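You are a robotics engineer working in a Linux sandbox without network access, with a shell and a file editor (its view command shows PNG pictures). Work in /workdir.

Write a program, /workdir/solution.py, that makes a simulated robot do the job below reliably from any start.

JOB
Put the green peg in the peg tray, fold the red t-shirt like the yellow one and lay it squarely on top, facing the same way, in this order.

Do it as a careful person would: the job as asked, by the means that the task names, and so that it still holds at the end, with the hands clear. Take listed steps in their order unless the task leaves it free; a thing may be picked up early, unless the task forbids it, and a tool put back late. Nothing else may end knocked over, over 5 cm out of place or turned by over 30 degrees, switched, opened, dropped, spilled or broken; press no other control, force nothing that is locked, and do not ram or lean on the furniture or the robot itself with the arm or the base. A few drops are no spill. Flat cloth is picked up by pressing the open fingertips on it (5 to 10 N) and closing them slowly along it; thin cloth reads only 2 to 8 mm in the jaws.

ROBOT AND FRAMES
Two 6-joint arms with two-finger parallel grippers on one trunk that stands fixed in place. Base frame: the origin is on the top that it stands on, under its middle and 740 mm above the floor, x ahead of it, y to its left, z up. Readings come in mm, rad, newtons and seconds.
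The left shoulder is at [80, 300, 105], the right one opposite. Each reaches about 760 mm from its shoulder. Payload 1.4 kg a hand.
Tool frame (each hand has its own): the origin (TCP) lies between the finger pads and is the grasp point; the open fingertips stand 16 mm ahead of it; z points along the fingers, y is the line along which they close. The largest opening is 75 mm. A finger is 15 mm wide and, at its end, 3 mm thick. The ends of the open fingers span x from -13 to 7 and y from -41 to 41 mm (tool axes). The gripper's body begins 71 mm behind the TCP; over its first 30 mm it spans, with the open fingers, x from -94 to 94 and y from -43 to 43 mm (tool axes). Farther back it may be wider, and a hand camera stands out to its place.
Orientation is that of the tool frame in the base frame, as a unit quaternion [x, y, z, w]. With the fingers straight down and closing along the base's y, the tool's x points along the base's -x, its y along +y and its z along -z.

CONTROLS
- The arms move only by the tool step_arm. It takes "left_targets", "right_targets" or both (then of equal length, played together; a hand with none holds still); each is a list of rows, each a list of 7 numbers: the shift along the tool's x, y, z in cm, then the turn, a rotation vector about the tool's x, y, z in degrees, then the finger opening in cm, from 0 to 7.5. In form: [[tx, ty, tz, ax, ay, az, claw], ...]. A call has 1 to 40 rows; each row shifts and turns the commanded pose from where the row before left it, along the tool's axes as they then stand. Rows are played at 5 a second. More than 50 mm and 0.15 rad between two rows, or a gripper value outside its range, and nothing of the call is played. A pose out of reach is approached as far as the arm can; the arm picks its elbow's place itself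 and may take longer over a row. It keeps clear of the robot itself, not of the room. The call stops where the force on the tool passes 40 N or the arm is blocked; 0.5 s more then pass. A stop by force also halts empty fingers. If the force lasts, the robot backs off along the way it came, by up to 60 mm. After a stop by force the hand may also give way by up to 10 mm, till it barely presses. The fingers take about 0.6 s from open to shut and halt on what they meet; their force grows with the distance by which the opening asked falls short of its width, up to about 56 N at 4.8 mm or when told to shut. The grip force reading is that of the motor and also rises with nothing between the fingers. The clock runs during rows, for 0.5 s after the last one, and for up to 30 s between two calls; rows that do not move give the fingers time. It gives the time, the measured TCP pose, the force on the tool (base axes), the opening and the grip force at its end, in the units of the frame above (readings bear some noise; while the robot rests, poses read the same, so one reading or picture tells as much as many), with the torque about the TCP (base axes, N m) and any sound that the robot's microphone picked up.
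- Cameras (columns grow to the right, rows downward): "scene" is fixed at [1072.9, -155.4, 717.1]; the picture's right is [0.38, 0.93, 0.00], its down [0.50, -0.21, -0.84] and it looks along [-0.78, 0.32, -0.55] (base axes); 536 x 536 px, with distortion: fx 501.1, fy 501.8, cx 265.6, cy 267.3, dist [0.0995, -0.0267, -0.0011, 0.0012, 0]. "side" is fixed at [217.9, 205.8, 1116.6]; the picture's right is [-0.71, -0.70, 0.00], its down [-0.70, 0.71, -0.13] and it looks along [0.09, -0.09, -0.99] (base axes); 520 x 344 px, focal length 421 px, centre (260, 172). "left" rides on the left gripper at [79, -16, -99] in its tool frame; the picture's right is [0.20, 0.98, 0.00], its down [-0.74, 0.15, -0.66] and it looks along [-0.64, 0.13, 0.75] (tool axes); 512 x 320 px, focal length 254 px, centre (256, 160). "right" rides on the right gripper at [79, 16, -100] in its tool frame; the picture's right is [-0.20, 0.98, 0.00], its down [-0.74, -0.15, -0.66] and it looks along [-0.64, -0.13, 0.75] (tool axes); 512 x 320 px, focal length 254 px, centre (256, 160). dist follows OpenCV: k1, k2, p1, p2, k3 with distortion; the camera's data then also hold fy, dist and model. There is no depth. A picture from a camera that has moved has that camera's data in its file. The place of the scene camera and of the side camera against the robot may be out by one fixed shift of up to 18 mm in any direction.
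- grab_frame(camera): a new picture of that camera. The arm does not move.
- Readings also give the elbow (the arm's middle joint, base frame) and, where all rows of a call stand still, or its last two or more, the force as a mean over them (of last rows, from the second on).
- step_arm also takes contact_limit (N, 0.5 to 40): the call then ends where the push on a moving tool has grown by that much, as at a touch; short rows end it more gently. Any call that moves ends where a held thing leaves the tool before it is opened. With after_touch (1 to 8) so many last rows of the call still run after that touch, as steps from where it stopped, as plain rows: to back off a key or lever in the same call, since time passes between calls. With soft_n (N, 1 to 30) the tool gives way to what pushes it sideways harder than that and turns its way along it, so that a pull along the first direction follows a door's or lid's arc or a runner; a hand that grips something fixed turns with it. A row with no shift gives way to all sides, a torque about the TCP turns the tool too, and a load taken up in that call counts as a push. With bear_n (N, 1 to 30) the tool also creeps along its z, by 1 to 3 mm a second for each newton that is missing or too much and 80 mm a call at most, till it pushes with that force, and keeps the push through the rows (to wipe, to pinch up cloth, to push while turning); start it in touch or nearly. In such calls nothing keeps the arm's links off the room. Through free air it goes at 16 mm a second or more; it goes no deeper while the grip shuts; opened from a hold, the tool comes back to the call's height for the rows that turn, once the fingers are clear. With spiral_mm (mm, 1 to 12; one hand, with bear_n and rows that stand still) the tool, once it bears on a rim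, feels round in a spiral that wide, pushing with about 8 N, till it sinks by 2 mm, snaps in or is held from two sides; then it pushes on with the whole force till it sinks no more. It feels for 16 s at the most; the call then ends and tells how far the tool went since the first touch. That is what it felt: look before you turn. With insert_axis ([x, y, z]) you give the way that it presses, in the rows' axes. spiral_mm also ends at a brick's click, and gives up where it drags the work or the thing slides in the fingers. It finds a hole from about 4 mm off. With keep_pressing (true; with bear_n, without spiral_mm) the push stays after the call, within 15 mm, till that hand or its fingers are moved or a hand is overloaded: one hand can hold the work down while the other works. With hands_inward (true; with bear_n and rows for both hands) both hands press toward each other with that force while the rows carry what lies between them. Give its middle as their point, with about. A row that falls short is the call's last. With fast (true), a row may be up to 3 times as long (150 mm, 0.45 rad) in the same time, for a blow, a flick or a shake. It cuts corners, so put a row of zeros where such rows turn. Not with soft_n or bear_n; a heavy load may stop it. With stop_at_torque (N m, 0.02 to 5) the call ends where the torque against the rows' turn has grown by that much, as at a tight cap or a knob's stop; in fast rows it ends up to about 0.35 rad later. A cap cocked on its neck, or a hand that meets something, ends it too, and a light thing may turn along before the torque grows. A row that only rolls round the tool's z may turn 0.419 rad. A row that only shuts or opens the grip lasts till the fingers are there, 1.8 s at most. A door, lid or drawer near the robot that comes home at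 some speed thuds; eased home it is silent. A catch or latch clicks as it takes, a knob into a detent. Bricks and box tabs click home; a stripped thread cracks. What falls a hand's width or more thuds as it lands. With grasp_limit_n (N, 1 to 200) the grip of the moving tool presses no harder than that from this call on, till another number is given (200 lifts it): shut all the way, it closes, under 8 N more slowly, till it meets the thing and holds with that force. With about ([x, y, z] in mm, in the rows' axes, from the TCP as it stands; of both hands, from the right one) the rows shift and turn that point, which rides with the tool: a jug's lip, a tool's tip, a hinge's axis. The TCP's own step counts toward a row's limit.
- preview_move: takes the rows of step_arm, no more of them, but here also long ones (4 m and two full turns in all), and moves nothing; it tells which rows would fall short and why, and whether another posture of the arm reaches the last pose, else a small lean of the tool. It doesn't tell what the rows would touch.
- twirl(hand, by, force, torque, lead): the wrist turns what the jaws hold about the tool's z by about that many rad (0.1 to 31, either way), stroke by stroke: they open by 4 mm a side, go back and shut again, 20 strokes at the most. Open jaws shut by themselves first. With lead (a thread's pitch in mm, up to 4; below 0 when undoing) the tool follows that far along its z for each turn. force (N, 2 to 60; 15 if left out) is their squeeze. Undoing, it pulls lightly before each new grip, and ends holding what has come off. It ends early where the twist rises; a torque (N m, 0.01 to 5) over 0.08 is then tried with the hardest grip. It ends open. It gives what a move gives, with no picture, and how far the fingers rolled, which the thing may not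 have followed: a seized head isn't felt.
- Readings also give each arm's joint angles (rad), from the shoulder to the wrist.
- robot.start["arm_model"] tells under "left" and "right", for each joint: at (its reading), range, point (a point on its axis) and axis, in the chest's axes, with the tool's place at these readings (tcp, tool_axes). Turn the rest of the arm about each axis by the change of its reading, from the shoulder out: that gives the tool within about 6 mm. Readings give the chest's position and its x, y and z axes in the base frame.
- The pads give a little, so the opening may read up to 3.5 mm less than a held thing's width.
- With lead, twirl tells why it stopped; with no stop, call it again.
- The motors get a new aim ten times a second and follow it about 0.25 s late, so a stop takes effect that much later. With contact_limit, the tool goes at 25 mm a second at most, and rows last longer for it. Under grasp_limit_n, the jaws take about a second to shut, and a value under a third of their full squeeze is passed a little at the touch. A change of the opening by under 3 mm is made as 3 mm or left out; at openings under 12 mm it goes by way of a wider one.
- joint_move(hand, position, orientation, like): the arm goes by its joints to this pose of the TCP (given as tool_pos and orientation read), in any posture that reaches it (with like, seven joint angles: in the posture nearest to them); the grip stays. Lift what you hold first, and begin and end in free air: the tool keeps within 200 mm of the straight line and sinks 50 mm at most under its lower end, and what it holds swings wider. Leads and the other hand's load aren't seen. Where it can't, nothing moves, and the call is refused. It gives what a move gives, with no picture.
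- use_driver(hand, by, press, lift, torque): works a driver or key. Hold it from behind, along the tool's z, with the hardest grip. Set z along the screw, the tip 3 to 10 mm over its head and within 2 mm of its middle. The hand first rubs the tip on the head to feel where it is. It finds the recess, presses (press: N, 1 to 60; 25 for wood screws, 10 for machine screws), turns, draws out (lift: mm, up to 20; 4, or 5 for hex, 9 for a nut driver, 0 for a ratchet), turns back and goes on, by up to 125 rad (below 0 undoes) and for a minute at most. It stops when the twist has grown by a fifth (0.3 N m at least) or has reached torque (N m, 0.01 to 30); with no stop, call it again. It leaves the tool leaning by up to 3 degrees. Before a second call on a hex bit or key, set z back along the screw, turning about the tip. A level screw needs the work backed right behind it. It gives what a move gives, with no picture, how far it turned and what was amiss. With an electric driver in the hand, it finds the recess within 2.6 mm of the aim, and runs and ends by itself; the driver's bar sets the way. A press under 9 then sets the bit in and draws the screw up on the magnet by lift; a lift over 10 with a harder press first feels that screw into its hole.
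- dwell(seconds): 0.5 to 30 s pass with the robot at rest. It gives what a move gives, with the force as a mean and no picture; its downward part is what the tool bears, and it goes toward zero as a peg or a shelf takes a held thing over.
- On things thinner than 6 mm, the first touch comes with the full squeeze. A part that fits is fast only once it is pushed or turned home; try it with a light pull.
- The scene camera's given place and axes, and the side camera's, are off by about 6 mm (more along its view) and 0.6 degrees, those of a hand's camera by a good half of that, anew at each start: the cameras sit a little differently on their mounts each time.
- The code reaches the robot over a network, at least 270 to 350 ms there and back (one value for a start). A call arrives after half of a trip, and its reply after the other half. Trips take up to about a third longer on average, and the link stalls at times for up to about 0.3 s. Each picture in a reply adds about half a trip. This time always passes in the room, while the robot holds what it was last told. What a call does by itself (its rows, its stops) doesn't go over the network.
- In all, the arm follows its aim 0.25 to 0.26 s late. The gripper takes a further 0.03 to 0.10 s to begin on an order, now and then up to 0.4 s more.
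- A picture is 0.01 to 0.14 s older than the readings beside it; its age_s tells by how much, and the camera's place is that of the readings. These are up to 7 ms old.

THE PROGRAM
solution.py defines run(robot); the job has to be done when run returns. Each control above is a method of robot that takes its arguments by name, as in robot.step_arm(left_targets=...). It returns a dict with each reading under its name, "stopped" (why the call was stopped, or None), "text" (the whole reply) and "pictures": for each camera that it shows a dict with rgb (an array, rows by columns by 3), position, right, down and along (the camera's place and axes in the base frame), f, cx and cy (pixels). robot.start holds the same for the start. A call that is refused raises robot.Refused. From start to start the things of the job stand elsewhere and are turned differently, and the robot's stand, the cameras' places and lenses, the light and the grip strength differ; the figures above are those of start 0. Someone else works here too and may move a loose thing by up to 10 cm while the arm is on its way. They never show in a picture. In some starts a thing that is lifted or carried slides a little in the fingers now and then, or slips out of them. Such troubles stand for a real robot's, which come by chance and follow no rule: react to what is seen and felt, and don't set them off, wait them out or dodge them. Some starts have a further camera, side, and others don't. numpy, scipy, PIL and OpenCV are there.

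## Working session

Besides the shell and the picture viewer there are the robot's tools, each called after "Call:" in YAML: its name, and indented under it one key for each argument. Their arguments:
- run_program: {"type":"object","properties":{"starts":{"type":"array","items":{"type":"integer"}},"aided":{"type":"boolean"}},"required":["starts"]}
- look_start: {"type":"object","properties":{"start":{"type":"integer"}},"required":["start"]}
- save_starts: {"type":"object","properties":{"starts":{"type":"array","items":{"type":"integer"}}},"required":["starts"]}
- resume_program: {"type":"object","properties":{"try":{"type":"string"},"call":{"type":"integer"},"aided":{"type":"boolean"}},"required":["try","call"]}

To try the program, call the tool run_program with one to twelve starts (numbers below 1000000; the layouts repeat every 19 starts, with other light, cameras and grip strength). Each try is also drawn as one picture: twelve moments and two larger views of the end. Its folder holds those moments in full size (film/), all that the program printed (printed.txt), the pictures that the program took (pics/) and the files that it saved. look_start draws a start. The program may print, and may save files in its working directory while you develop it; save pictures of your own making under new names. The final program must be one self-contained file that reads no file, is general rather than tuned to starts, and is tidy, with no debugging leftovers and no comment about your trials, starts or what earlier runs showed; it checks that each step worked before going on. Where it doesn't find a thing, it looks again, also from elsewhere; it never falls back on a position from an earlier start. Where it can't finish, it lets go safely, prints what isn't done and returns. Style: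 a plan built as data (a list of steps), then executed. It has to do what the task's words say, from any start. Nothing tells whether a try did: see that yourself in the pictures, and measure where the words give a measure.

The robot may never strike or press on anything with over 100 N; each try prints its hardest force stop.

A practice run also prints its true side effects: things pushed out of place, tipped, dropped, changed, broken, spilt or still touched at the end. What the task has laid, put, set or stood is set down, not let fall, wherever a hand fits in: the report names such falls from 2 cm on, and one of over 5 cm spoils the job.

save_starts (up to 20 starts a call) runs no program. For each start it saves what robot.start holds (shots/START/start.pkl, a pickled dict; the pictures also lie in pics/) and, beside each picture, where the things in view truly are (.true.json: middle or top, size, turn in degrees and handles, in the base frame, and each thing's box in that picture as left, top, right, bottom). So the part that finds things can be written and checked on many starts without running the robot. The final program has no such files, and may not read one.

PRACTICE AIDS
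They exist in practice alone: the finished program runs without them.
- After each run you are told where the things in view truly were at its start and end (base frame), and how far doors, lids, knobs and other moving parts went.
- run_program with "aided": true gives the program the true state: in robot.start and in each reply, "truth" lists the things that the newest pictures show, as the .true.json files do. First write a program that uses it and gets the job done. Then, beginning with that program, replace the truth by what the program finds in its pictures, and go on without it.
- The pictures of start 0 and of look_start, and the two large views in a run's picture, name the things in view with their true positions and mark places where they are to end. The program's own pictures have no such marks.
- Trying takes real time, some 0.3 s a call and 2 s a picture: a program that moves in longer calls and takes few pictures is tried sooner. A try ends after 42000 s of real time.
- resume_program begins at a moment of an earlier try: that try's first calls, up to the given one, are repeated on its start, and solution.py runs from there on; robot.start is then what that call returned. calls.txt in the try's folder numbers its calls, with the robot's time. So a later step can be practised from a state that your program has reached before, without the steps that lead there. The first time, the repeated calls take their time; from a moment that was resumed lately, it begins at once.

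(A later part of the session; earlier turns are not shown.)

```bash
cd /workdir; cat src/5_job.py
```

```text
# ----------------------------------------------------------------------------------- the job

PEG_SIZE, TRAY_SIZE, PILE_SIZE = (100.0, 18.0), (150.0, 85.0), (216.0, 176.0)
PEG_TOP, TRAY_FLOOR, TRAY_TOP, PILE_TOP, PACKET_TOP = 16.0, 5.0, 30.0, 42.0, 64.0
HALF_LENGTH, SIDE_FOLD, SIDE_SPAN = 219.0, 90.0, 133.0
FOLDED = np.array([[-108, -88], [92, -88], [108, -48], [100, 0], [108, 48], [92, 88], [-108, 88]], float)

# How the spread t-shirt lies: its outline, the direction from hem to collar, the nearer neck point, and its length.
Lie = namedtuple("Lie", "outline up neck length")

# How the halved t-shirt lies: a point on its fold, the directions toward the collar and along the fold, away from
# the table's edge, and the middle of the collar.
Half = namedtuple("Half", "fold up side neck")


def pair(middle, angle, span):
    return {"left": middle + toward(angle) * span / 2, "right": middle - toward(angle) * span / 2}


def stages(start, end):
    return np.linspace(start, end, math.ceil(length(end - start) / 42) + 1)


def lifting(pinches, top, turn):
    """Stations from the pinches up to the places top, rising first."""
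    stations = []
    for part, rise in ((0.0, 0.2), (0.1, 0.45), (0.3, 0.75), (0.6, 0.97)):
        start = {hand: pinch.point for hand, pinch in pinches.items()}
        lines = [places["left"] - places["right"] for places in (start, top)]
        middle = sum((1 - part) * start[hand] + part * top[hand] for hand in HANDS) / 2
        span = length(lines[0] * FLAT) + (length(lines[1] * FLAT) - length(lines[0] * FLAT)) * part
        places = pair(middle * FLAT, bearing(lines[0]) + turn * (part + rise) / 2, span)
        stations.append(Station({hand: places[hand] + rise * top[hand][2] * UP for hand in HANDS}, turn * (part + rise) / 2))
    return stations


class Job(Bench):
    """The steps of the job, each with the check that tells from the overview whether it is done."""

    def __init__(self, robot):
        super().__init__(robot)
        self.tray = self.pile = self.home = self.middle = None
        self.goes, self.spreads, self.pile_moved, self.laid = 0, 0, False, False

    # The peg

    def green_at_tray(self):
        """The green cells in and on the tray, from its middle and in its axes."""
        green = (GRID[self.map(["green"], TRAY_FLOOR + PEG_TOP) > 0] - self.tray.centre) @ turned(self.tray.angle)
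        green = green[(np.abs(green[:, :2]) < np.divide(self.tray.size, 2) + (20, 0)).all(1)]
        return green if len(green) * CELL ** 2 > 500 else green[:0]

    def peg_in_tray(self):
        """Whether the peg lies in the tray with both ends clear of the rim, going by the end farther from the camera."""
        self.tray = self.find_box(TRAY_COLOURS, (0, TRAY_TOP), TRAY_SIZE)
        self.find_pile()
        beyond = self.green_at_tray()[:, 0] * np.sign((self.tray.centre - self.views[0].position) @ toward(self.tray.angle))
        return len(beyond) > 0 and abs(np.percentile(beyond, 99.8) - PEG_SIZE[0] / 2) < 17

    def hold_on(self, peg):
        """Where to take the peg: as near its middle as the robot's own body allows, with more to spare at each go."""
        places = peg.centre - 8 * UP + np.outer(np.arange(-36, 37, 3), toward(peg.angle))
        return max(places, key=lambda place: min(14 * self.goes, leeway(place)) - 0.2 * length(place - peg.centre))

    def take_peg(self):
        """Take the peg from the table or off the tray's rim.

        Returns the hand's miss there, and how far the peg's middle lies toward the camera's side of the hand.
        """
        arms, (rise, opening) = self.arms, (10, 32) if len(self.green_at_tray()) else (0, 52)
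        peg = seen = self.find_box(["green"], (rise + 6, rise + PEG_TOP - 4), PEG_SIZE)
        posture, pinches = self.stance({"left": Pinch(self.hold_on(peg), left_of(toward(peg.angle)))})
        arms.travel(arms.shifted(posture, 62 * UP + 14 * left_of(pinches["left"].closing)), 70)
        for glance in range(3):
            last, seen = seen, self.find_again(self.grab("left"), ["green"], seen)
            if glance and length(seen.centre - last.centre) < 9:
                break
            closing = left_of(toward(seen.angle))
            closing *= np.sign(closing @ pinches["left"].closing)
            posture = arms.through(posture, [{"left": gripping(self.hold_on(seen), closing)}])[0][0]
            self.settle(posture, opening)
        arms.move([Leg([arms.shifted(posture, 6 * UP)], opening, 14), Leg([posture], opening, 8), Leg([posture], 0)],
                  grasp_limit_n=25)
        if not 11 < arms.opening("left") < PEG_SIZE[1] + 1:
            raise Setback("the fingers do not hold just the peg")
        self.taken = posture
        return np.clip((seen.centre - peg.centre) * FLAT, -25, 25), (seen.centre - self.hold_on(seen)) @ left_of(closing)

    def put_peg(self):
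        """Look into the tray with the peg in hand, and set it down beside the peg that lies there."""
        arms, (miss, slid) = self.arms, self.take_peg()
        tray = self.tray._replace(centre=self.tray.centre + miss / 2)
        posture, pinches = self.stance({"left": Pinch(tray.centre * FLAT + 10 * UP, left_of(toward(tray.angle)))})
        closing = pinches["left"].closing
        arms.travel(arms.shifted(posture, 95 * UP + 42 * left_of(closing) - 76 * closing), 0)
        if arms.opening("left") < 11:
            raise Setback("the peg slipped from the fingers")
        view = self.grab("left")
        tray = self.find_again(view, TRAY_COLOURS[:2], tray)
        closing = left_of(toward(tray.angle)) * np.sign(left_of(toward(tray.angle)) @ closing)
        other = GRID[(view.map(["blue"], 18) > 0) & (np.linalg.norm(GRID - tray.centre * FLAT, axis=2) < 70)]
        aside = -10 * np.sign((other.mean(0) - tray.centre) @ closing) if len(other) > 30 else 0
        tip = arms.pose("left")[0]
        ahead = (GRID[view.map(["green"], tip[2] + 3) > 0] - tip) @ left_of(closing)
        if abs(slid) < 12 and len(ahead) > 20:
            slid = np.clip(np.percentile(ahead, 99.5) - PEG_SIZE[0] / 2, -30, 30)
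        place = tray.centre * FLAT + aside * closing - slid * left_of(closing) + 10 * UP
        posture = arms.through(posture, [{"left": gripping(place, closing)}])[0][0]
        arms.move([Leg([arms.shifted(posture, 60 * UP)], 0, 25)])
        self.settle(arms.shifted(posture, 8 * UP), 0)
        arms.move([Leg([arms.shifted(posture, 6 * UP)], 0, 14), Leg([posture], 0, 8), Leg([posture], 27),
                   Leg([arms.shifted(posture, 50 * UP)], 27, 20)], grasp_limit_n=200)
        self.offset, self.taken = self.offset + np.clip(0.6 * miss + 0.4 * (tray.centre - self.tray.centre), -25, 25), None

    # The pile

    def find_folded(self, colour, height):
        """The folded t-shirt of that colour, with its angle toward the collar, or None."""
        field = self.map([colour], height)
        field[GRID[..., 1] > -20] = np.minimum(field[GRID[..., 1] > -20], 0)
        outlines = blobs(field, 6000)
        if not outlines or (field > 0).sum() * CELL ** 2 < 12000:
            return None
        centre, angle = outlines[0].mean(0), math.pi / 2
        for step, reach in ((4, 70), (1, 8)):
            centre, angle, _ = fit_shape(field, FOLDED, centre, angle + np.radians(step * np.arange(-7, 8)), reach, 200)
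        return Box(centre * FLAT + height * UP, angle, PILE_SIZE)

    def find_pile(self):
        seen = self.laid and self.find_folded("red", PACKET_TOP) or self.find_folded("yellow", PILE_TOP - 3)
        if not seen:
            raise Unseen("the pile is not in view")
        if not self.laid or length((seen.centre - self.pile.centre) * FLAT) > 35:
            self.pile = seen
        self.arms.boxes = [box for box in (self.tray, self.pile) if box]
        if not self.pile_moved:
            self.home = self.pile

    def room(self):
        """How far along the table is free up to the pile."""
        return (self.pile.centre + corners_of(self.pile.size) @ turned(self.pile.angle)[:, :2].T)[:, 0].min() - 5

    def draw_pile(self, goal, angle):
        """Slide the pile to goal under the closed left fingertips, and turn it to angle on the way.

        The pile swings into line behind the fingertips.  It goes in short stages, as its t-shirts grip each other
        anew at each pause.
        """
        arms, way, self.pile_moved = self.arms, unit((goal - self.pile.centre) * FLAT), True
        top, turn = PILE_TOP * UP - 11 * INWARD, np.clip(angle - self.pile.angle, -0.25, 0.25)
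        places = stages(self.pile.centre * FLAT + top + 42 * turned(-turn) @ way, goal * FLAT + top + 69 * way)
        posture, spots = self.stance({"left": Pinch(places[0], left_of(unit((places.mean(0) - FOOT["left"]) * FLAT)))})
        postures = arms.through(posture, [{"left": gripping(place, turned(part) @ spots["left"].closing)}
                                          for place, part in zip(places, np.linspace(0, turn, len(places)))])[0]
        self.touch(posture, 0, 14)
        arms.move([Leg([pressing(one, 14)], 0, 14, rows) for one in postures[1:] for rows in (1, 3)], most=2 * WATCHED_ROWS)
        arms.move([Leg([arms.shifted(arms.posture(["left"]), 25 * UP)], 0, 14), Leg([arms.raised(postures[-1], 130)], 0)])

    def push_pile(self):
        """Push the pile home by the middle of its lowest t-shirt, with the open left fingertips brushing the table.

        The camera's side of the hand leads, as only that side is steep enough to pass under the t-shirts above.
        """
        arms, pile, miss = self.arms, self.pile, self.misses["left"] * FLAT
        way = toward(np.clip(bearing(self.home.centre - pile.centre), -0.25, 0.25))
        closing, pointing, arms.boxes = -left_of(way), 0.22 * way - UP, arms.boxes[:-1]
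        start = pile.centre * FLAT + 94 * left_of(toward(pile.angle)) - 42 * way + miss
        posture = {"left": arms.solve_afresh("left", gripping(start, closing, pointing))}
        self.touch(posture, 72, 4)
        level = aim = arms.pose("left")[0][2] + 1
        for index, middle in enumerate(stages(start + 102 * way, self.home.centre * FLAT + miss)):
            facing = left_of(pose_of("left", posture["left"])[1][:, 1])
            posture = arms.through(posture, [{"left": gripping(middle - 102 * facing + aim * UP, closing, pointing)}])[0][0]
            arms.move([Leg([posture], 72, 14)])
            aim = np.clip(aim - np.clip(0.9 * (arms.pose("left")[0][2] - level), -2, 8) * (index > 0), level - 16, level + 2)
        posture = arms.shifted(arms.posture(["left"]), 4 * UP - 30 * way)
        arms.move([Leg([posture], 72, 14), Leg([arms.raised(posture, 130)], 72)])
        self.pile = self.home

    def has_room(self):
        self.find_pile()
        return self.room() > 470

    def make_room(self):
        self.draw_pile(self.pile.centre + (530 - self.room()) * ALONG, self.pile.angle)

    def near_place(self):
        """Where both hands reach the pile, next to the t-shirt."""
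        return at(np.clip(np.percentile(self.cloth()[:, 0], 97) + 112, 395, 430), self.edge + 160)

    def pile_is_near(self):
        self.find_pile()
        return (np.abs(self.pile.centre - self.near_place())[:2] < (24, 30)).all()

    def fetch_pile(self):
        self.draw_pile(self.near_place(), math.radians(88))

    def pile_is_home(self):
        self.find_pile()
        if length((self.home.centre - self.pile.centre) * FLAT) > 42:
            return False
        lowest = np.abs((GRID[self.map(["blue"], PILE_TOP / 2) > 0] - self.pile.centre) @ turned(self.pile.angle))
        if ((lowest[:, 0] < 100) & (lowest[:, 1] > 130) & (lowest[:, 1] < 450)).sum() * CELL ** 2 > 3000:
            raise Stuck("its lowest t-shirt sticks out")
        return True

    def return_pile(self):
        if not self.laid:
            self.draw_pile(self.home.centre, self.home.angle)
        elif (self.home.centre - self.pile.centre) @ ALONG > 30:
            self.push_pile()
        else:
            raise Stuck("it stands to one side of its place")

    # The t-shirt

    def heap_is_open(self):
        return cv2.contourArea(np.float32(self.cloth()[:, :2])) > 68000

    def open_heap(self):
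        """Lift the heap by its far ends, let it hang past the table's edge and draw it back over that edge."""
        outline, edge = self.cloth(2, 20), self.edge
        gaps = np.linalg.norm(outline[::2, None] - outline[::2], axis=2)
        ends = sorted(outline[::2][list(np.unravel_index(gaps.argmax(), gaps.shape))], key=lambda end: end @ at(1, 1))
        ends = [farthest(outline, end - other) for end, other in (ends, ends[::-1])]
        line = unit(ends[1] - ends[0])
        pinches = {"right": Pinch(ends[0] + 14 * line + UP, line, 55, 10 * line),
                   "left": Pinch(ends[1] - 18 * line + UP, left_of(line), 55, -10 * line)}
        span, middle, last = gaps.max() + 25, np.clip(self.room() - 280, 200, 230), min(edge + 305, -50)
        way = [(edge - 75, 315, 0), (edge - 75, 185, 0), (edge - 20, 75, 0), (edge + 80, 38, 0), (edge + 180, 36, 0.04),
               (last - 37, 30, 0.14), (last, 10, 0.2)]
        stations = [Station(pair(at(middle, inward, up), angle, span - 2 * index), angle - bearing(line))
                    for index, (inward, up, angle) in enumerate(way)]
        route = [Leg(lifting(pinches, stations[0].places, -bearing(line)) + stations, 0)]
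        self.take(pinches, route, 14)
        self.lead(route)
        self.release(stations[-1], 50)

    def lie(self):
        outline = self.cloth()
        corner = farthest(outline, at(-1, -0.8))
        seam, along_seam = line_through(stretch(outline, corner, -40, -190))
        hem, along_hem = line_through(stretch(outline, corner, 40, 190))
        up = unit(along_seam - left_of(along_hem))
        neck = farthest(outline[np.abs((outline - seam) @ left_of(up) - 110) < 40], up)
        return Lie(outline, up, neck, abs((neck - hem) @ left_of(along_hem)))

    def lies_spread(self):
        return self.spreads > 0 and self.lie().length > (372 if self.spreads < 3 else 335)

    def spread(self):
        """Hang the t-shirt from a hem corner and the sleeve on its side, and draw it face up over the table's edge."""
        outline, edge = self.cloth(), self.edge
        sleeve = farthest(outline[outline[:, 0] > outline[:, 0].mean()], at(0.5, 1))
        hem = farthest(outline, at(-1, 0.9)) if self.spreads else farthest(outline[outline[:, 1] < edge + 180], at(1, -0.35))
        line = unit(sleeve - hem)
        if hem[1] < edge + 10:
            hem = hem + line * (edge + 10 - hem[1]) / line[1]
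        inside = left_of(line) * np.sign(left_of(line) @ (outline.mean(0) - hem))
        pinches = {"right": Pinch(hem + 20 * inside + 28 * line + 3 * UP, line, 46, 8 * inside, sweep=23 * line),
                   "left": Pinch(sleeve + 20 * inward_at(outline, sleeve) + 2 * UP, left_of(line), 46,
                                 8 * inward_at(outline, sleeve))}
        span = max(length(pinches["right"].point + 23 * line - pinches["left"].point) - 5, 290)
        rise, last, start = 50, min(edge + 305, -45), np.clip(self.room() - 420, 100, 130)
        way = [(edge - 70, 310, 0, rise), (edge - 70, 180, 0, rise), (edge - 25, 70, 0.45 * rise, 0.8 * rise),
               (edge + 70, 38, 0.85 * rise, 0.45 * rise), (edge + 190, 36, rise, 15), (last - 35, 30, rise, 5), (last, 10, rise, 0)]
        stations = []
        for inward, up, ahead, above in way:
            ahead = min(ahead, 0.5 * (start + span - 245) - 72 - inward)
            along = math.sqrt(span ** 2 - ahead ** 2 - above ** 2)
            stations.append(Station({"right": at(start, inward, up), "left": at(start + along, inward + ahead, up + above)},
                                    math.atan2(ahead, along) - bearing(line)))
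        route = [Leg(lifting(pinches, stations[0].places, -bearing(line)) + stations, 0)]
        self.take(pinches, route)
        self.spreads += 1
        self.lead(route)
        self.release(stations[-1], 46)

    def lies_halved(self):
        return self.middle is not None and 190 < np.ptp(np.percentile(self.cloth(8)[:, 0], (2, 98))) < 285

    def fold_in_half(self):
        """Lift the t-shirt by the line across its middle and lay it down with the hem half underneath."""
        if self.middle is not None and not self.lies_spread():
            raise Stuck("the t-shirt lies neither spread nor halved")
        (outline, up, neck, _), edge = self.lie(), self.edge
        across, middle = left_of(up), neck - HALF_LENGTH * up
        right, left = (crossing(outline, middle, side * across) - 22 * side * across for side in (-1, 1))
        right += across * max(0, edge + 26 - right[1])
        beside = (neck - right) @ across
        left = right + across * min(np.clip(beside - 164 - edge, 185, 265), length(left - right))
        pinches = {"left": Pinch(left + 3 * UP, up, 42, least=2.9),
                   "right": Pinch(right + 3 * UP, up, 42, 8 * across, 2.9)}
        span, start = length(left - right) + 12, (left + right) / 2
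        inmost = np.clip(edge + 80 + length(left - right) - beside, -108, -80)
        end = at(max(103, 172 + 0.75 * inmost), inmost - span / 2)
        top = end + 260 * ALONG
        lift = [Station(pair((1 - part) * start + part * top + height * UP, bearing(across) - part * bearing(up), span),
                        -part * bearing(up), hinge=across)
                for part, height in ((0, 50), (0.05, 120), (0.3, 200), (0.7, 255), (1, 252))]
        way = [(228, 222, 0.24), (185, 190, 0.48), (135, 152, 0.6), (75, 100, 0.6), (28, 45, 0.6), (0, 20, 0.6)]
        laying = [Station(pair(end + ahead * ALONG + height * UP, math.pi / 2, span), -bearing(up), -UP + lean * ALONG, across)
                  for ahead, height, lean in way]
        self.take(pinches, [Leg(lift + laying, 0)])
        self.middle = end + 100 * ALONG + ((neck - start) @ across + 48) * INWARD
        self.lead([Leg(lift, 0, 40)])
        self.lead([Leg(laying, 0, 32)])
        self.release(laying[-1], 30, -26 * ALONG)

    def misses_at_pile(self, ending):
        """Touch the pile in the attitude of the ending posture, and see from its edges how far each hand misses there."""
        arms, pile, misses = self.arms, self.pile, {}
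        middle = sum(pose_of(hand, joints)[0] for hand, joints in ending.items()) / 2
        self.touch(arms.shifted(ending, pile.centre * FLAT - 45 * left_of(toward(pile.angle)) + PILE_TOP * UP - middle), 0, 5)
        for hand in HANDS:
            tip = arms.pose(hand)[0]
            rise = np.clip(tip[2] - PILE_TOP, -25, 25)
            seen = self.map(["yellow"], PILE_TOP + rise - 7, [self.grab(hand)])
            misses[hand] = self.displacement(seen, "yellow", pile.centre[2], tip, np.zeros(3)) + (rise + 3) * UP
        arms.park()
        return misses

    def lies_on_pile(self):
        if not self.laid:
            return False
        local = (self.cloth(PACKET_TOP) - self.pile.centre) @ turned(self.pile.angle)
        ends = np.percentile(local[:, :2], (4, 96), axis=0) * [[-1], [1]]
        return np.abs(ends - np.divide(self.pile.size, 2)).max() < 25

    def half(self):
        outline = self.cloth(8)
        fold, side = line_through(stretch(outline, crossing(outline, self.middle, -ALONG), -100, 60))
        up = -left_of(side)
        tip = farthest(outline[np.abs((outline - self.middle) @ side + 48) < 28], up - 0.25 * side)
        neck = self.middle + ((tip - self.middle) @ up - 8) * up + 8 * UP
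        aside, clarity = self.views[0].collar(neck, up, 36)
        return Half(fold, up, side, neck + aside * (clarity > 0.2))

    def side_pinches(self, half):
        """The two pinches on the line along which the nearer side is folded."""
        fold, up, side, neck = half
        foot = fold + side * ((neck - fold) @ side - SIDE_FOLD) + 22 * up
        foot += side * np.clip(self.edge + 30 - min(foot[1], foot[1] + SIDE_SPAN * up[1]), 0, 14)
        return {"right": Pinch(foot + 4 * UP, side, 50, 8 * up, 3.2, pointing=0.45 * up - UP),
                "left": Pinch(foot + SIDE_SPAN * up + 4 * UP, -side, 50, -15 * up, 4.3, pointing=-0.3 * up - UP)}

    def way_to_pile(self, half, start):
        """The stations that lift the t-shirt from start, draw its far side onto the pile, and lay its middle back."""
        fold, up, side, neck = half
        heading, taut = self.pile.angle - 0.04, SIDE_SPAN + 8
        collar, across, turn = toward(heading), left_of(toward(heading)), heading - bearing(up)
        centre = self.pile.centre * FLAT + PILE_TOP * UP + collar * (21 + (taut - (neck - fold) @ up) / 2)

        def station(beyond, height, lead=0.0):
            places = pair(centre + beyond * across + height * UP + 21 * lead * collar, heading, taut)
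            places["right"] += 8 * lead * (across + UP)
            return Station(places, turn, hinge=up)

        far = np.clip(self.pile.centre[0] - 500, -95, -65)
        inward = [station(*one) for one in ((far, 330), (far / 2, 290), (25, 225, 0.5), (85, 212, 1), (124, 186, 1), (137, 164, 1))]
        outward = [station(*one) for one in ((86, 159, 1), (22, 103, 0.7), (4, 54, 0.3), (-42, 42), (-65, 24))]
        top = sum(inward[0].places.values()) / 2
        lift = [Station(pair((1 - part) * start + part * top * FLAT + back * side + rise * top[2] * UP,
                             bearing(up) + swing * turn, SIDE_SPAN + 4), swing * turn, hinge=up)
                for part, back, rise, swing in ((0, 5, 0.15, 0), (0, 25, 0.4, 0), (0.1, 60, 0.7, 0.05), (0.4, 50, 0.95, 0.35),
                                                (0.7, 25, 1, 0.7))]
        return lift, inward, outward, across

    def lay_on_pile(self):
        """Lift the halved t-shirt by one side fold, and lay it on the pile with both its sides underneath."""
        if self.laid or not self.lies_halved():
            raise Stuck("the t-shirt lies neither halved on the table nor squarely on the pile")
        half = self.half()
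        posture, self.pinches = self.stance(self.side_pinches(half), ways=(1,))
        lift, inward, outward, across = self.way_to_pile(half, sum(pinch.point for pinch in self.pinches.values()) / 2 * FLAT)
        goals = [{hand: goal_at(one, hand, pinch, 0) for hand, pinch in self.pinches.items()} for one in lift + inward + outward]
        there = self.misses_at_pile(self.arms.through(posture, goals)[0][-1])

        view = self.line_up(posture, 6, {"left": 50 * half.side + 18 * half.up + 22 * UP})["left"]
        aside, clarity = view.collar(half.neck + self.misses["left"], half.up, 30)
        if clarity > 0.25:
            self.misses = {"left": self.misses["left"] + aside, "right": self.misses["right"] + aside / 2}
        self.pinch(posture)
        self.lead([Leg(lift[:3], 0, 40)])
        self.misses = there
        self.lead([Leg(lift[3:] + inward[:1], 0, 40)])
        self.lead([Leg(inward[1:], 0, 30)])
        self.lead([Leg(outward, 0, 28)])
        self.laid = True
        self.release(outward[-1], 32, -26 * across)


# ---------------------------------------------------------------------------------- the plan

# A step: what it achieves, how, how to tell that it is done, and the earlier step without which it is left out.
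Step = namedtuple("Step", "words act done needs", defaults=(None,))
TRIES = 5

PLAN = [
    Step("put the green peg in the tray", Job.put_peg, Job.peg_in_tray),
    Step("make room for the red t-shirt", Job.make_room, Job.has_room),
    Step("open the heap", Job.open_heap, Job.heap_is_open, Job.make_room),
    Step("spread the t-shirt face up", Job.spread, Job.lies_spread, Job.open_heap),
    Step("fold it in half", Job.fold_in_half, Job.lies_halved, Job.spread),
    Step("bring the pile within reach of both hands", Job.fetch_pile, Job.pile_is_near, Job.fold_in_half),
    Step("fold its sides and lay it squarely on the pile", Job.lay_on_pile, Job.lies_on_pile, Job.fetch_pile),
    Step("put the pile back in its place", Job.return_pile, Job.pile_is_home),
]


def work_at(job, step):
    """Work at a step until it is seen to be done.  Returns what stood in its way, or None."""
    trouble, fresh = None, bool(job.views)
    for job.goes in range(TRIES + 1):
        try:
            if trouble:
                job.let_go()
            if trouble or not fresh:
                job.look(isinstance(trouble, Unseen))
            trouble, fresh = None, False
            if step.done(job):
                return None
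            if job.goes < TRIES:
                step.act(job)
        except Stuck as reason:
            return reason
        except (Setback, ValueError, IndexError, cv2.error) as error:
            trouble = error
    return trouble or "it did not come out right"


def execute(job):
    undone = {}
    for step in PLAN:
        trouble = "an earlier step failed" if step.needs in undone else work_at(job, step)
        if trouble:
            undone[step.act] = "Not done: %s (%s)." % (step.words, trouble)
    print("\n".join(undone.values()) or "Done.")
```

```bash
cd /workdir; cat src/4_work.py; cat src/run.py; cat src/dbg.py
```

```text
# ------------------------------------------------------------------------- looking and taking

HOVER, PRESS, LEFT_END = 42.0, 5.0, -170.0
LOOKOUTS = (-0.6, -1.4, -2.0)

# Where the fingers go down: their middle, the line along which they close, their opening, the step to a fuller hold,
# the least thickness that counts as one, how far the hand moves while they close, so that one finger can stay where
# it is, the way they should point, and the tool axes found for it.
Pinch = namedtuple("Pinch", "point closing opening deeper least sweep pointing axes",
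                   defaults=(0, np.zeros(3), 1.8, np.zeros(3), -UP, None))

# A place for each hand, with the turn since the pinch and the way the fingers point.  With a hinge, the hand may
# only swing about that line of the cloth.
Station = namedtuple("Station", "places turn pointing hinge", defaults=(0.0, -UP, None))


def attitude(closing, pointing):
    tilt = np.cross(-UP, unit(pointing))
    upright = np.column_stack([left_of(closing), closing, -UP])
    return Rotation.from_rotvec(unit(tilt) * math.asin(min(1.0, length(tilt)))).as_matrix() @ upright


def goal_at(station, hand, pinch, miss):
    turn = turned(station.turn)
    wishes = list(zip(np.eye(3), attitude(turn @ pinch.closing, station.pointing).T, (1, 1, 1.5)))
    if station.hinge is not None:
        wishes.append((station.hinge @ pinch.axes, turn @ station.hinge, 3))
    return Goal(station.places[hand] + miss, wishes)


class Bench:
    """The robot at its table: looks at it, and takes hold of things where the hand cameras see them.

    The overview is the picture of a fixed camera.  A hand's miss is what has to be added to a place in the overview
    for that hand to get there.
    """

    def __init__(self, robot):
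        self.robot, self.arms = robot, Arms(robot)
        self.whites = {camera: View(camera, picture, self.arms).white
                       for camera, picture in robot.start["pictures"].items()}
        self.fixed = [camera for camera in ("side", "scene") if camera in self.whites]
        self.offset, self.views, self.edge, self.doubted = np.zeros(3), [], None, set()
        self.misses = {hand: np.zeros(3) for hand in HANDS}
        self.pinches, self.deeper, self.posture, self.pending, self.taken = {}, {}, {}, [], None

    def grab(self, camera):
        picture = self.robot.grab_frame(camera=camera)["pictures"][camera]
        view = View(camera, picture, self.arms, self.whites[camera], self.offset * (camera == self.fixed[0]))
        self.whites[camera] = view.white
        return view

    def blindness(self, camera):
        """How much of the table's front part a fixed camera does not see, and a little more for a slanted view."""
        view = self.grab(camera)
        return 0.08 * view.axes[2, 2] - view.sample(0)[1][(np.abs(GRID - at(280, -205)) < (240, 145, 1)).all(2)].mean()

    def get_bearings(self):
        """Tell from the floor's lines how the wrists truly stand, and choose the fixed camera for the overview."""
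        self.arms.travel(OVER_FLOOR, 75)
        for hand in HANDS:
            self.arms.true_up(hand, self.grab(hand).twist())
        self.arms.park()
        self.fixed = sorted(self.fixed, key=self.blindness)

    def look(self, all_round=False):
        """Take a new overview with the arms out of the way; all round, other pictures fill in what it does not show."""
        arms, others = self.arms, []
        if not self.views:
            self.get_bearings()
        arms.park()
        for angle in LOOKOUTS if all_round else ():
            goal = gripping(FOOT["left"] + 270 * toward(angle) + 220 * UP, left_of(toward(angle)))
            arms.travel({"left": arms.solve_afresh("left", goal)}, 0)
            others.append(self.grab("left"))
        arms.park()
        self.views = [self.grab(camera) for camera in self.fixed[:1 + all_round]] + others
        self.edge = self.views[0].front_edge()

    def map(self, colours, height, views=None):
        """The map from the first of the views that sees each cell; without views, of what lies on the table."""
        field = np.zeros(GRID_SHAPE, np.float32)
        for view in views or self.views:
            field = np.where(field == 0, view.map(colours, height), field)
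        return np.where(GRID[..., 1] < self.edge - (35 if views else 0), np.float32(0 if views else -1), field)

    def footprint(self, colours, heights, views=None, gaps=1):
        """What the maps of all the heights show alike, with gaps of so many cells closed.

        That leaves out the flanks of a thing seen at a slant.
        """
        maps = np.array([self.map(colours, height, views) for height in heights])
        closed = ndimage.grey_closing(maps, (1, gaps, gaps))
        return np.where(closed > 0, closed, maps).min(0)

    def find_box(self, colours, heights, size):
        """The thing of these colours that has about this length and width."""
        for views in [self.views] + [[view] for view in self.views[1:]]:
            field = self.footprint(colours, heights, views, 7) * (GRID[..., :2] > (LEFT_END, self.edge)).all(2)
            for outline in blobs(field, 0.3 * size[0] * size[1]):
                box = box_round(outline, max(heights))
                if np.allclose(box.size, size, 0.12, 13):
                    angles = box.angle + np.radians(np.arange(-6, 7, 1.5))
                    return Box(*fit_shape(field, corners_of(size), box.centre, angles, 16)[:2], size)
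        raise Unseen("nothing %s of the right size is in view" % colours[0])

    def find_again(self, view, colours, box, slack=25.0):
        """The box as a hand camera sees it from close by."""
        centre, angle, score = fit_shape(self.map(colours, box.centre[2], [view]), corners_of(box.size), box.centre,
                                         box.angle + np.radians(np.arange(-12, 13, 2)), 50, slack)
        if score < 0.45:
            raise Unseen("the %s thing is not where it was" % colours[0])
        return Box(centre, angle, box.size)

    def cloth(self, *heights):
        outlines = blobs(self.footprint(["red"], heights or [3]), 8000)
        if not outlines:
            raise Unseen("the red t-shirt is not in view")
        return outlines[0]

    def displacement(self, seen, colour, height, point, known):
        """How far from its place in the overview a hand camera's map shows the colour around point.

        If the two do not match, the overview is taken anew; if they still do not, the known displacement stands.
        """
        half, reach, known = 70, 22, CELL * np.round(known * FLAT / CELL)
        spread = cv2.getGaussianKernel(2 * half + 1, 50 / CELL)
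        shift, score = peak(agreement(window(self.map([colour], height, self.views[:1]), point, half + reach),
                                      window(seen, point + known, half) * (spread @ spread.T)), 18.0)
        if score < 0.6 and colour not in self.doubted:
            self.doubted.add(colour)
            raise Setback("the %s t-shirt is not where it was" % colour)
        return known - shift * (score >= 0.6)

    def miss(self, hand, view, point, height):
        """The hand's miss at a point on the cloth.  A slanted view counts for little along its line of sight."""
        known, ray = self.misses[hand] * FLAT, point - view.position
        change = self.displacement(self.map(["red"], height, [view]), "red", height, point, known) - known
        doubt = 1 / (1 + (1.3 * ray[2] / length(ray * FLAT)) ** 4)
        return known + change - doubt * (change @ unit(ray * FLAT)) * unit(ray * FLAT)

    def stance(self, pinches, route=(), ways=(1, -1)):
        """The posture for the pinches, and the pinches with the hands the way round that also suits the route."""
        arms, options, best = self.arms, [], None
        for hand, pinch in pinches.items():
            goals = [gripping(pinch.point, way * pinch.closing, pinch.pointing) for way in ways]
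            options.append([(hand, goal, arms.solve_afresh(hand, goal)) for goal in goals])
        stations = [station for leg in route for station in leg.postures][1::2]
        for choice in itertools.product(*options):
            goals = {hand: goal for hand, goal, _ in choice}
            posture = arms.through({hand: joints for hand, _, joints in choice}, [goals])[0][0]
            (posture,), cost = arms.through(posture, [goals])
            chosen = {hand: pinch._replace(closing=goals[hand].wishes[0][1], axes=pose_of(hand, posture[hand])[1])
                      for hand, pinch in pinches.items()}
            cost = 3 * cost + 0.1 * sum(joints[5] ** 2 for joints in posture.values())
            if stations and (best is None or cost < best[0]):
                cost += 2 * arms.through(posture, [{hand: goal_at(one, hand, pinch, 0) for hand, pinch in chosen.items()}
                                                   for one in stations])[1]
            if best is None or cost < best[0]:
                best = cost, posture, chosen
        return best[1:]

    def line_up(self, posture, height, aside=None):
        """Hover over the pinches, or aside from them, and find each hand's miss there.  Returns the hands' views."""
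        arms, opening = self.arms, max(pinch.opening for pinch in self.pinches.values())
        arms.travel(arms.shifted(posture, {hand: self.misses[hand] + HOVER * UP + (aside or {}).get(hand, 0)
                                           for hand in posture}), opening)
        views = {hand: self.grab(hand) for hand in posture}
        self.misses.update({hand: self.miss(hand, view, self.pinches[hand].point, height) for hand, view in views.items()})
        return views

    def settle(self, posture, opening):
        """Bring the fingertips to just over the posture, correcting for where the joints come to rest."""
        arms = self.arms
        for height in (30, 20):
            arms.move([Leg([arms.shifted(posture, height * UP)], opening, 12)], learn=True)
            if all(length((arms.pose(hand)[0] - pose_of(hand, joints)[0]) * FLAT) < 3 for hand, joints in posture.items()):
                break

    def touch(self, posture, opening, force):
        """Set the fingertips down on the posture's places, bearing with force."""
        arms = self.arms
        arms.travel(arms.shifted(posture, 45 * UP), opening)
        arms.move([Leg([arms.shifted(posture, 20 * UP)], None, 13), Leg([posture], None, 7),
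                   Leg([pressing(posture, force)], None, 9)])

    def pinch(self, posture):
        """Press the open fingertips on the cloth and close them along it.  A slight hold is undone and taken deeper."""
        arms, opening = self.arms, max(pinch.opening for pinch in self.pinches.values())
        self.deeper, self.doubted = {hand: np.zeros(3) for hand in posture}, set()
        for goes_left in (2, 1, 0):
            spot = arms.shifted(posture, {hand: self.misses[hand] + self.deeper[hand] for hand in posture})
            closed = arms.shifted(spot, {hand: pinch.sweep for hand, pinch in self.pinches.items()})
            self.settle(spot, opening)
            arms.move([Leg([arms.shifted(spot, 8 * UP)], opening, 14), Leg([spot], opening, 9),
                       Leg([pressing(spot, PRESS)], opening, 16), Leg([pressing(arms.shifted(closed, -5 * UP), PRESS)], 0, rows=4)])
            slight = [hand for hand, pinch in self.pinches.items() if arms.opening(hand) < pinch.least]
            if not slight or not goes_left:
                break
            arms.move([Leg([pressing(spot, PRESS)], opening, rows=4), Leg([arms.shifted(spot, 18 * UP)], opening, 16)])
            self.deeper.update({hand: self.deeper[hand] + self.pinches[hand].deeper for hand in slight})
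        if min(map(arms.opening, self.pinches)) < HOLDING:
            raise Setback("the fingers caught no cloth")
        self.posture, self.taken = closed, arms.shifted(closed, 15 * UP)
        self.pending = [Leg([arms.shifted(closed, 10 * UP)], 0)]

    def take(self, pinches, route, height=3.0):
        """Pinch the cloth so that it can be led along the route."""
        posture, self.pinches = self.stance(pinches, route)
        self.line_up(posture, height)
        self.pinch(posture)

    def lead(self, route):
        """Take the hands along the route's stations."""
        legs, self.pending = self.pending, []
        for leg in route:
            stations = [{hand: goal_at(station, hand, pinch, self.misses[hand] + turned(station.turn) @ self.deeper[hand])
                         for hand, pinch in self.pinches.items()} for station in leg.postures]
            legs.append(leg._replace(postures=self.arms.through(self.posture, stations)[0]))
            self.posture = legs[-1].postures[-1]
        self.arms.move(legs, most=WATCHED_ROWS)
        if route[-1].opening == 0 and min(map(self.arms.opening, self.pinches)) < HOLDING:
            raise Setback("the cloth slipped from the fingers")

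    def release(self, last, opening, brush=np.zeros(3)):
        """Open the fingers at the last station, moving along brush, draw them back lengthwise and lift them away."""
        middle, self.taken = sum(last.places.values()) / len(last.places), None
        fingers = {hand: pose_of(hand, joints)[1][:, 2] for hand, joints in self.posture.items()}

        def moved(shift, back=0, apart=0):
            return last._replace(places={hand: place + shift - back * fingers[hand]
                                         + unit(place - middle) * max(0, apart - length(place - middle))
                                         for hand, place in last.places.items()})

        try:
            self.lead([Leg([moved(0.4 * brush + UP)], opening, rows=2), Leg([moved(brush + 12 * UP)], opening, 25),
                       Leg([moved(brush + 14 * UP, 45), moved(brush + 55 * UP, 55, 120)], opening)])
        except Setback:
            self.let_go()

    def let_go(self):
        """Open the hands and lift them clear.  What they hold up in the air is first set down where it was taken."""
        arms, taken, self.taken = self.arms, self.taken, None
        tips = [arms.pose(hand)[0] for hand in taken or () if arms.opening(hand) > HOLDING]
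        if any(tip[2] > 50 or tip[1] < self.edge + 30 for tip in tips):
            with contextlib.suppress(Setback):
                arms.travel(taken, None)
        posture = arms.at_work()
        if posture:
            arms.move([Leg([arms.shifted(posture, 2 * UP)], 40, rows=3), Leg([arms.raised(posture)], 40, 30)],
                      learn=True, grasp_limit_n=200)


def run(robot):
    execute(Job(robot))


# ======================= development only =======================
import builtins, time, traceback, pickle
np.set_printoptions(precision=1, suppress=True, linewidth=200)
def log(*a):
    with open('log.txt', 'a') as f: builtins.print(*a, file=f)
PEGS=[(252,-82),(206,-194),(263,-172),(315,-24),(235,-58),(181,-95),(191,-144),(225,153),(117,15),(317,-69),(196,-209),(171,18),(165,81),(273,-64),(156,-32),(247,-120),(233,-151),(59,-107),(191,6)]
DBG = dict(tag='', t0=time.time(), truth={}, n=0)
def layout(robot):
    if 'truth' not in robot.start: return 0
    p = [t for t in robot.start['truth'] if t['name'] == 'green peg'][0]['centre']
    return int(np.argmin([math.hypot(p[0] - a, p[1] - b) for a, b in PEGS]))
def wrap(cls, name, after=None, before=None):
    inner = getattr(cls, name)
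    def outer(self, *a, **k):
        if before: before(self, *a, **k)
        r = None
        try:
            r = inner(self, *a, **k); return r
        finally:
            if after: after(self, r, *a, **k)
    setattr(cls, name, outer)
def after_play(s, r, paths, **k):
    r = s.reading; DBG['n'] += 1
    extra = [l[:200] for l in r['text'].split('\n') if l and not l.startswith(('left_', 'right_', 'chest', 'clock', 'left joints', 'right joints'))]
    log(f"[{r['clock']:.1f}s real {time.time()-DBG['t0']:.0f}] {DBG['tag']} rows {len(next(iter(paths.values())))}", (r['stopped'] or '')[:150], extra or '')
def after_move(s, r, legs, **k):
    for h, q in legs[-1].postures[-1].items():
        p, R = s.pose(h); p1, R1 = pose_of(h, q)
        log('    ', h, 'at', p, 'err', p - p1, 'jerr', np.degrees(joints_for(h, p, R) - q), 'tilt', round(math.degrees(math.acos(min(1, -R[2, 2])))), 'open', s.opening(h), 'F', np.array(s.reading[h + '_wrist_force']))
wrap(Arms, 'play', after_play); wrap(Arms, 'move', after_move)
def tt(p): return (TO_TABLE @ p).round().astype(int).tolist()
def grab(self, camera):
    shift = self.offset * (camera == self.fixed[0])
    r = self.robot.grab_frame(camera=camera); DBG['n'] += 1
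    for t in r.get('truth', []):
        if 'centre' in t: DBG['truth'][t['name']] = t
    t = DBG['truth'].get('red t-shirt')
    if t and camera == self.fixed[0]:
        log('   truth', [tt(p) for p in t['own_corners']], 'neck', tt(t['neck']), 'open', t['lies_open'], 'top', t['top_z'])
    with open('snaps.txt', 'a') as f: builtins.print(repr((DBG['tag'], (camera,), DBG['truth'])), file=f)
    with open('states.pkl', 'ab') as f: pickle.dump((DBG['tag'], camera, DBG['n'], {k: v for k, v in self.arms.reading.items() if k != 'pictures'}, shift, self.whites, self.edge, self.arms.offsets), f)
    view = View(camera, r['pictures'][camera], self.arms, self.whites[camera], shift); self.whites[camera] = view.white
    return view
Bench.grab = grab
wrap(Bench, 'miss', lambda s, r, hand, view, point, *a: log('   miss', hand, point, '->', r))
wrap(Bench, 'find_box', lambda s, r, c, *a: log('   box', c, r))
wrap(Bench, 'find_again', lambda s, r, v, c, box, *a: log('   again', c, r and (r.centre - box.centre, round(math.degrees(r.angle - box.angle)))))
wrap(Bench, 'look', lambda s, r, *a: s.grab('side') if s.fixed[0] == 'scene' else s.grab('scene') if DBG['tag'] in DBG.get('scene', ()) else None)
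wrap(Arms, 'true_up', lambda s, r, hand, twist: log('   wrist', hand, np.degrees(s.offsets[hand][3:])))
wrap(Bench, 'blindness', lambda s, r, c: log('   blind', c, round(r, 3)))
wrap(Bench, 'pinch', lambda s, r, *a: log('   pinched', [s.arms.opening(h) for h in s.pinches], 'deeper', [round(length(d)) for d in s.deeper.values()]), lambda s, *a: log('   pinch', {h: (p.point, round(math.degrees(bearing(p.closing)))) for h, p in s.pinches.items()}, 'misses', s.misses))
wrap(Job, 'find_pile', lambda s, r: s.pile and log('   pile', s.pile.centre, round(math.degrees(s.pile.angle)), 'true', [(tt(DBG['truth'][n]['centre']), DBG['truth'][n]['yaw'] + 45) for n in ('folded yellow t-shirt', 'folded blue t-shirt') if n in DBG['truth']]))
wrap(View, 'collar', lambda s, r, near, *a: log('   collar', near, '->', r))
wrap(Job, 'lie', lambda s, r: r and log('   lie', round(r.length), round(math.degrees(bearing(r.up))), r.neck))
wrap(Job, 'misses_at_pile', lambda s, r, *a: log('   there', r))
def before_release(s, *a):
    if DBG['tag'] == 'lay_on_pile':
        F = turned(s.pile.angle - math.pi / 2)
        log('   RELEASE', {h: ((s.arms.pose(h)[0] - s.misses[h] - s.pile.centre * FLAT) @ F).round().tolist() for h in HANDS}, [s.arms.opening(h) for h in HANDS])
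wrap(Bench, 'release', None, before_release)
def logged(step):
    def guard(f, what):
        def inner(job):
            DBG['tag'] = step.act.__name__
            if what == 'act': log('==', DBG['tag'], 'call', DBG['n'])
            try: r = f(job)
            except Setback as e: log('   SETBACK', what, e); raise
            except Exception: log('   SETBACK', traceback.format_exc()); raise
            if what == 'done': log('   done?', DBG['tag'], r)
            return r
        return inner
    return guard(step.act, 'act'), guard(step.done, 'done')
_new = {step.act: logged(step) for step in PLAN}
PLAN = [Step(s.words, *_new[s.act], s.needs and _new[s.needs][0]) for s in PLAN]
DBG['tag'] = 'put_peg'
def after_through(s, r, posture, stations, idle=None):
    if idle is not None: return
    for q, st in zip(r[0], stations):
        for h in q:
            e = length(pose_of(h, q[h])[0] - st[h].tip)
            if e > 2: log('   SHORT', DBG['tag'], h, st[h].tip, round(e))
    ws = [(q['left'], st['left'].wishes[3]) for q, st in zip(r[0], stations) if 'left' in st and len(st['left'].wishes) > 3]
    if ws: log('   hinge off/tilt', [(round(math.degrees(math.acos(min(1, pose_of('left', q)[1] @ w[0] @ w[1])))), round(math.degrees(math.acos(-pose_of('left', q)[1][2, 2])))) for q, w in ws])
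def after_stance(s, r, pinches, *a, **k):
    for h, q in r[0].items():
        R = pose_of(h, q)[1]; tilt = math.degrees(math.acos(min(1, -R[2, 2]))); off = math.degrees(math.acos(min(1, R[:, 1] @ r[1][h].closing))); slant = math.degrees(math.asin(R[2, 1]))
        if tilt > 30 or off > 10 or abs(slant) > 2: log('   STANCE', DBG['tag'], h, pinches[h].point, 'tilt', round(tilt), 'off', round(off), 'slant', round(slant, 1))
wrap(Arms, 'through', after_through); wrap(Bench, 'stance', after_stance)
```

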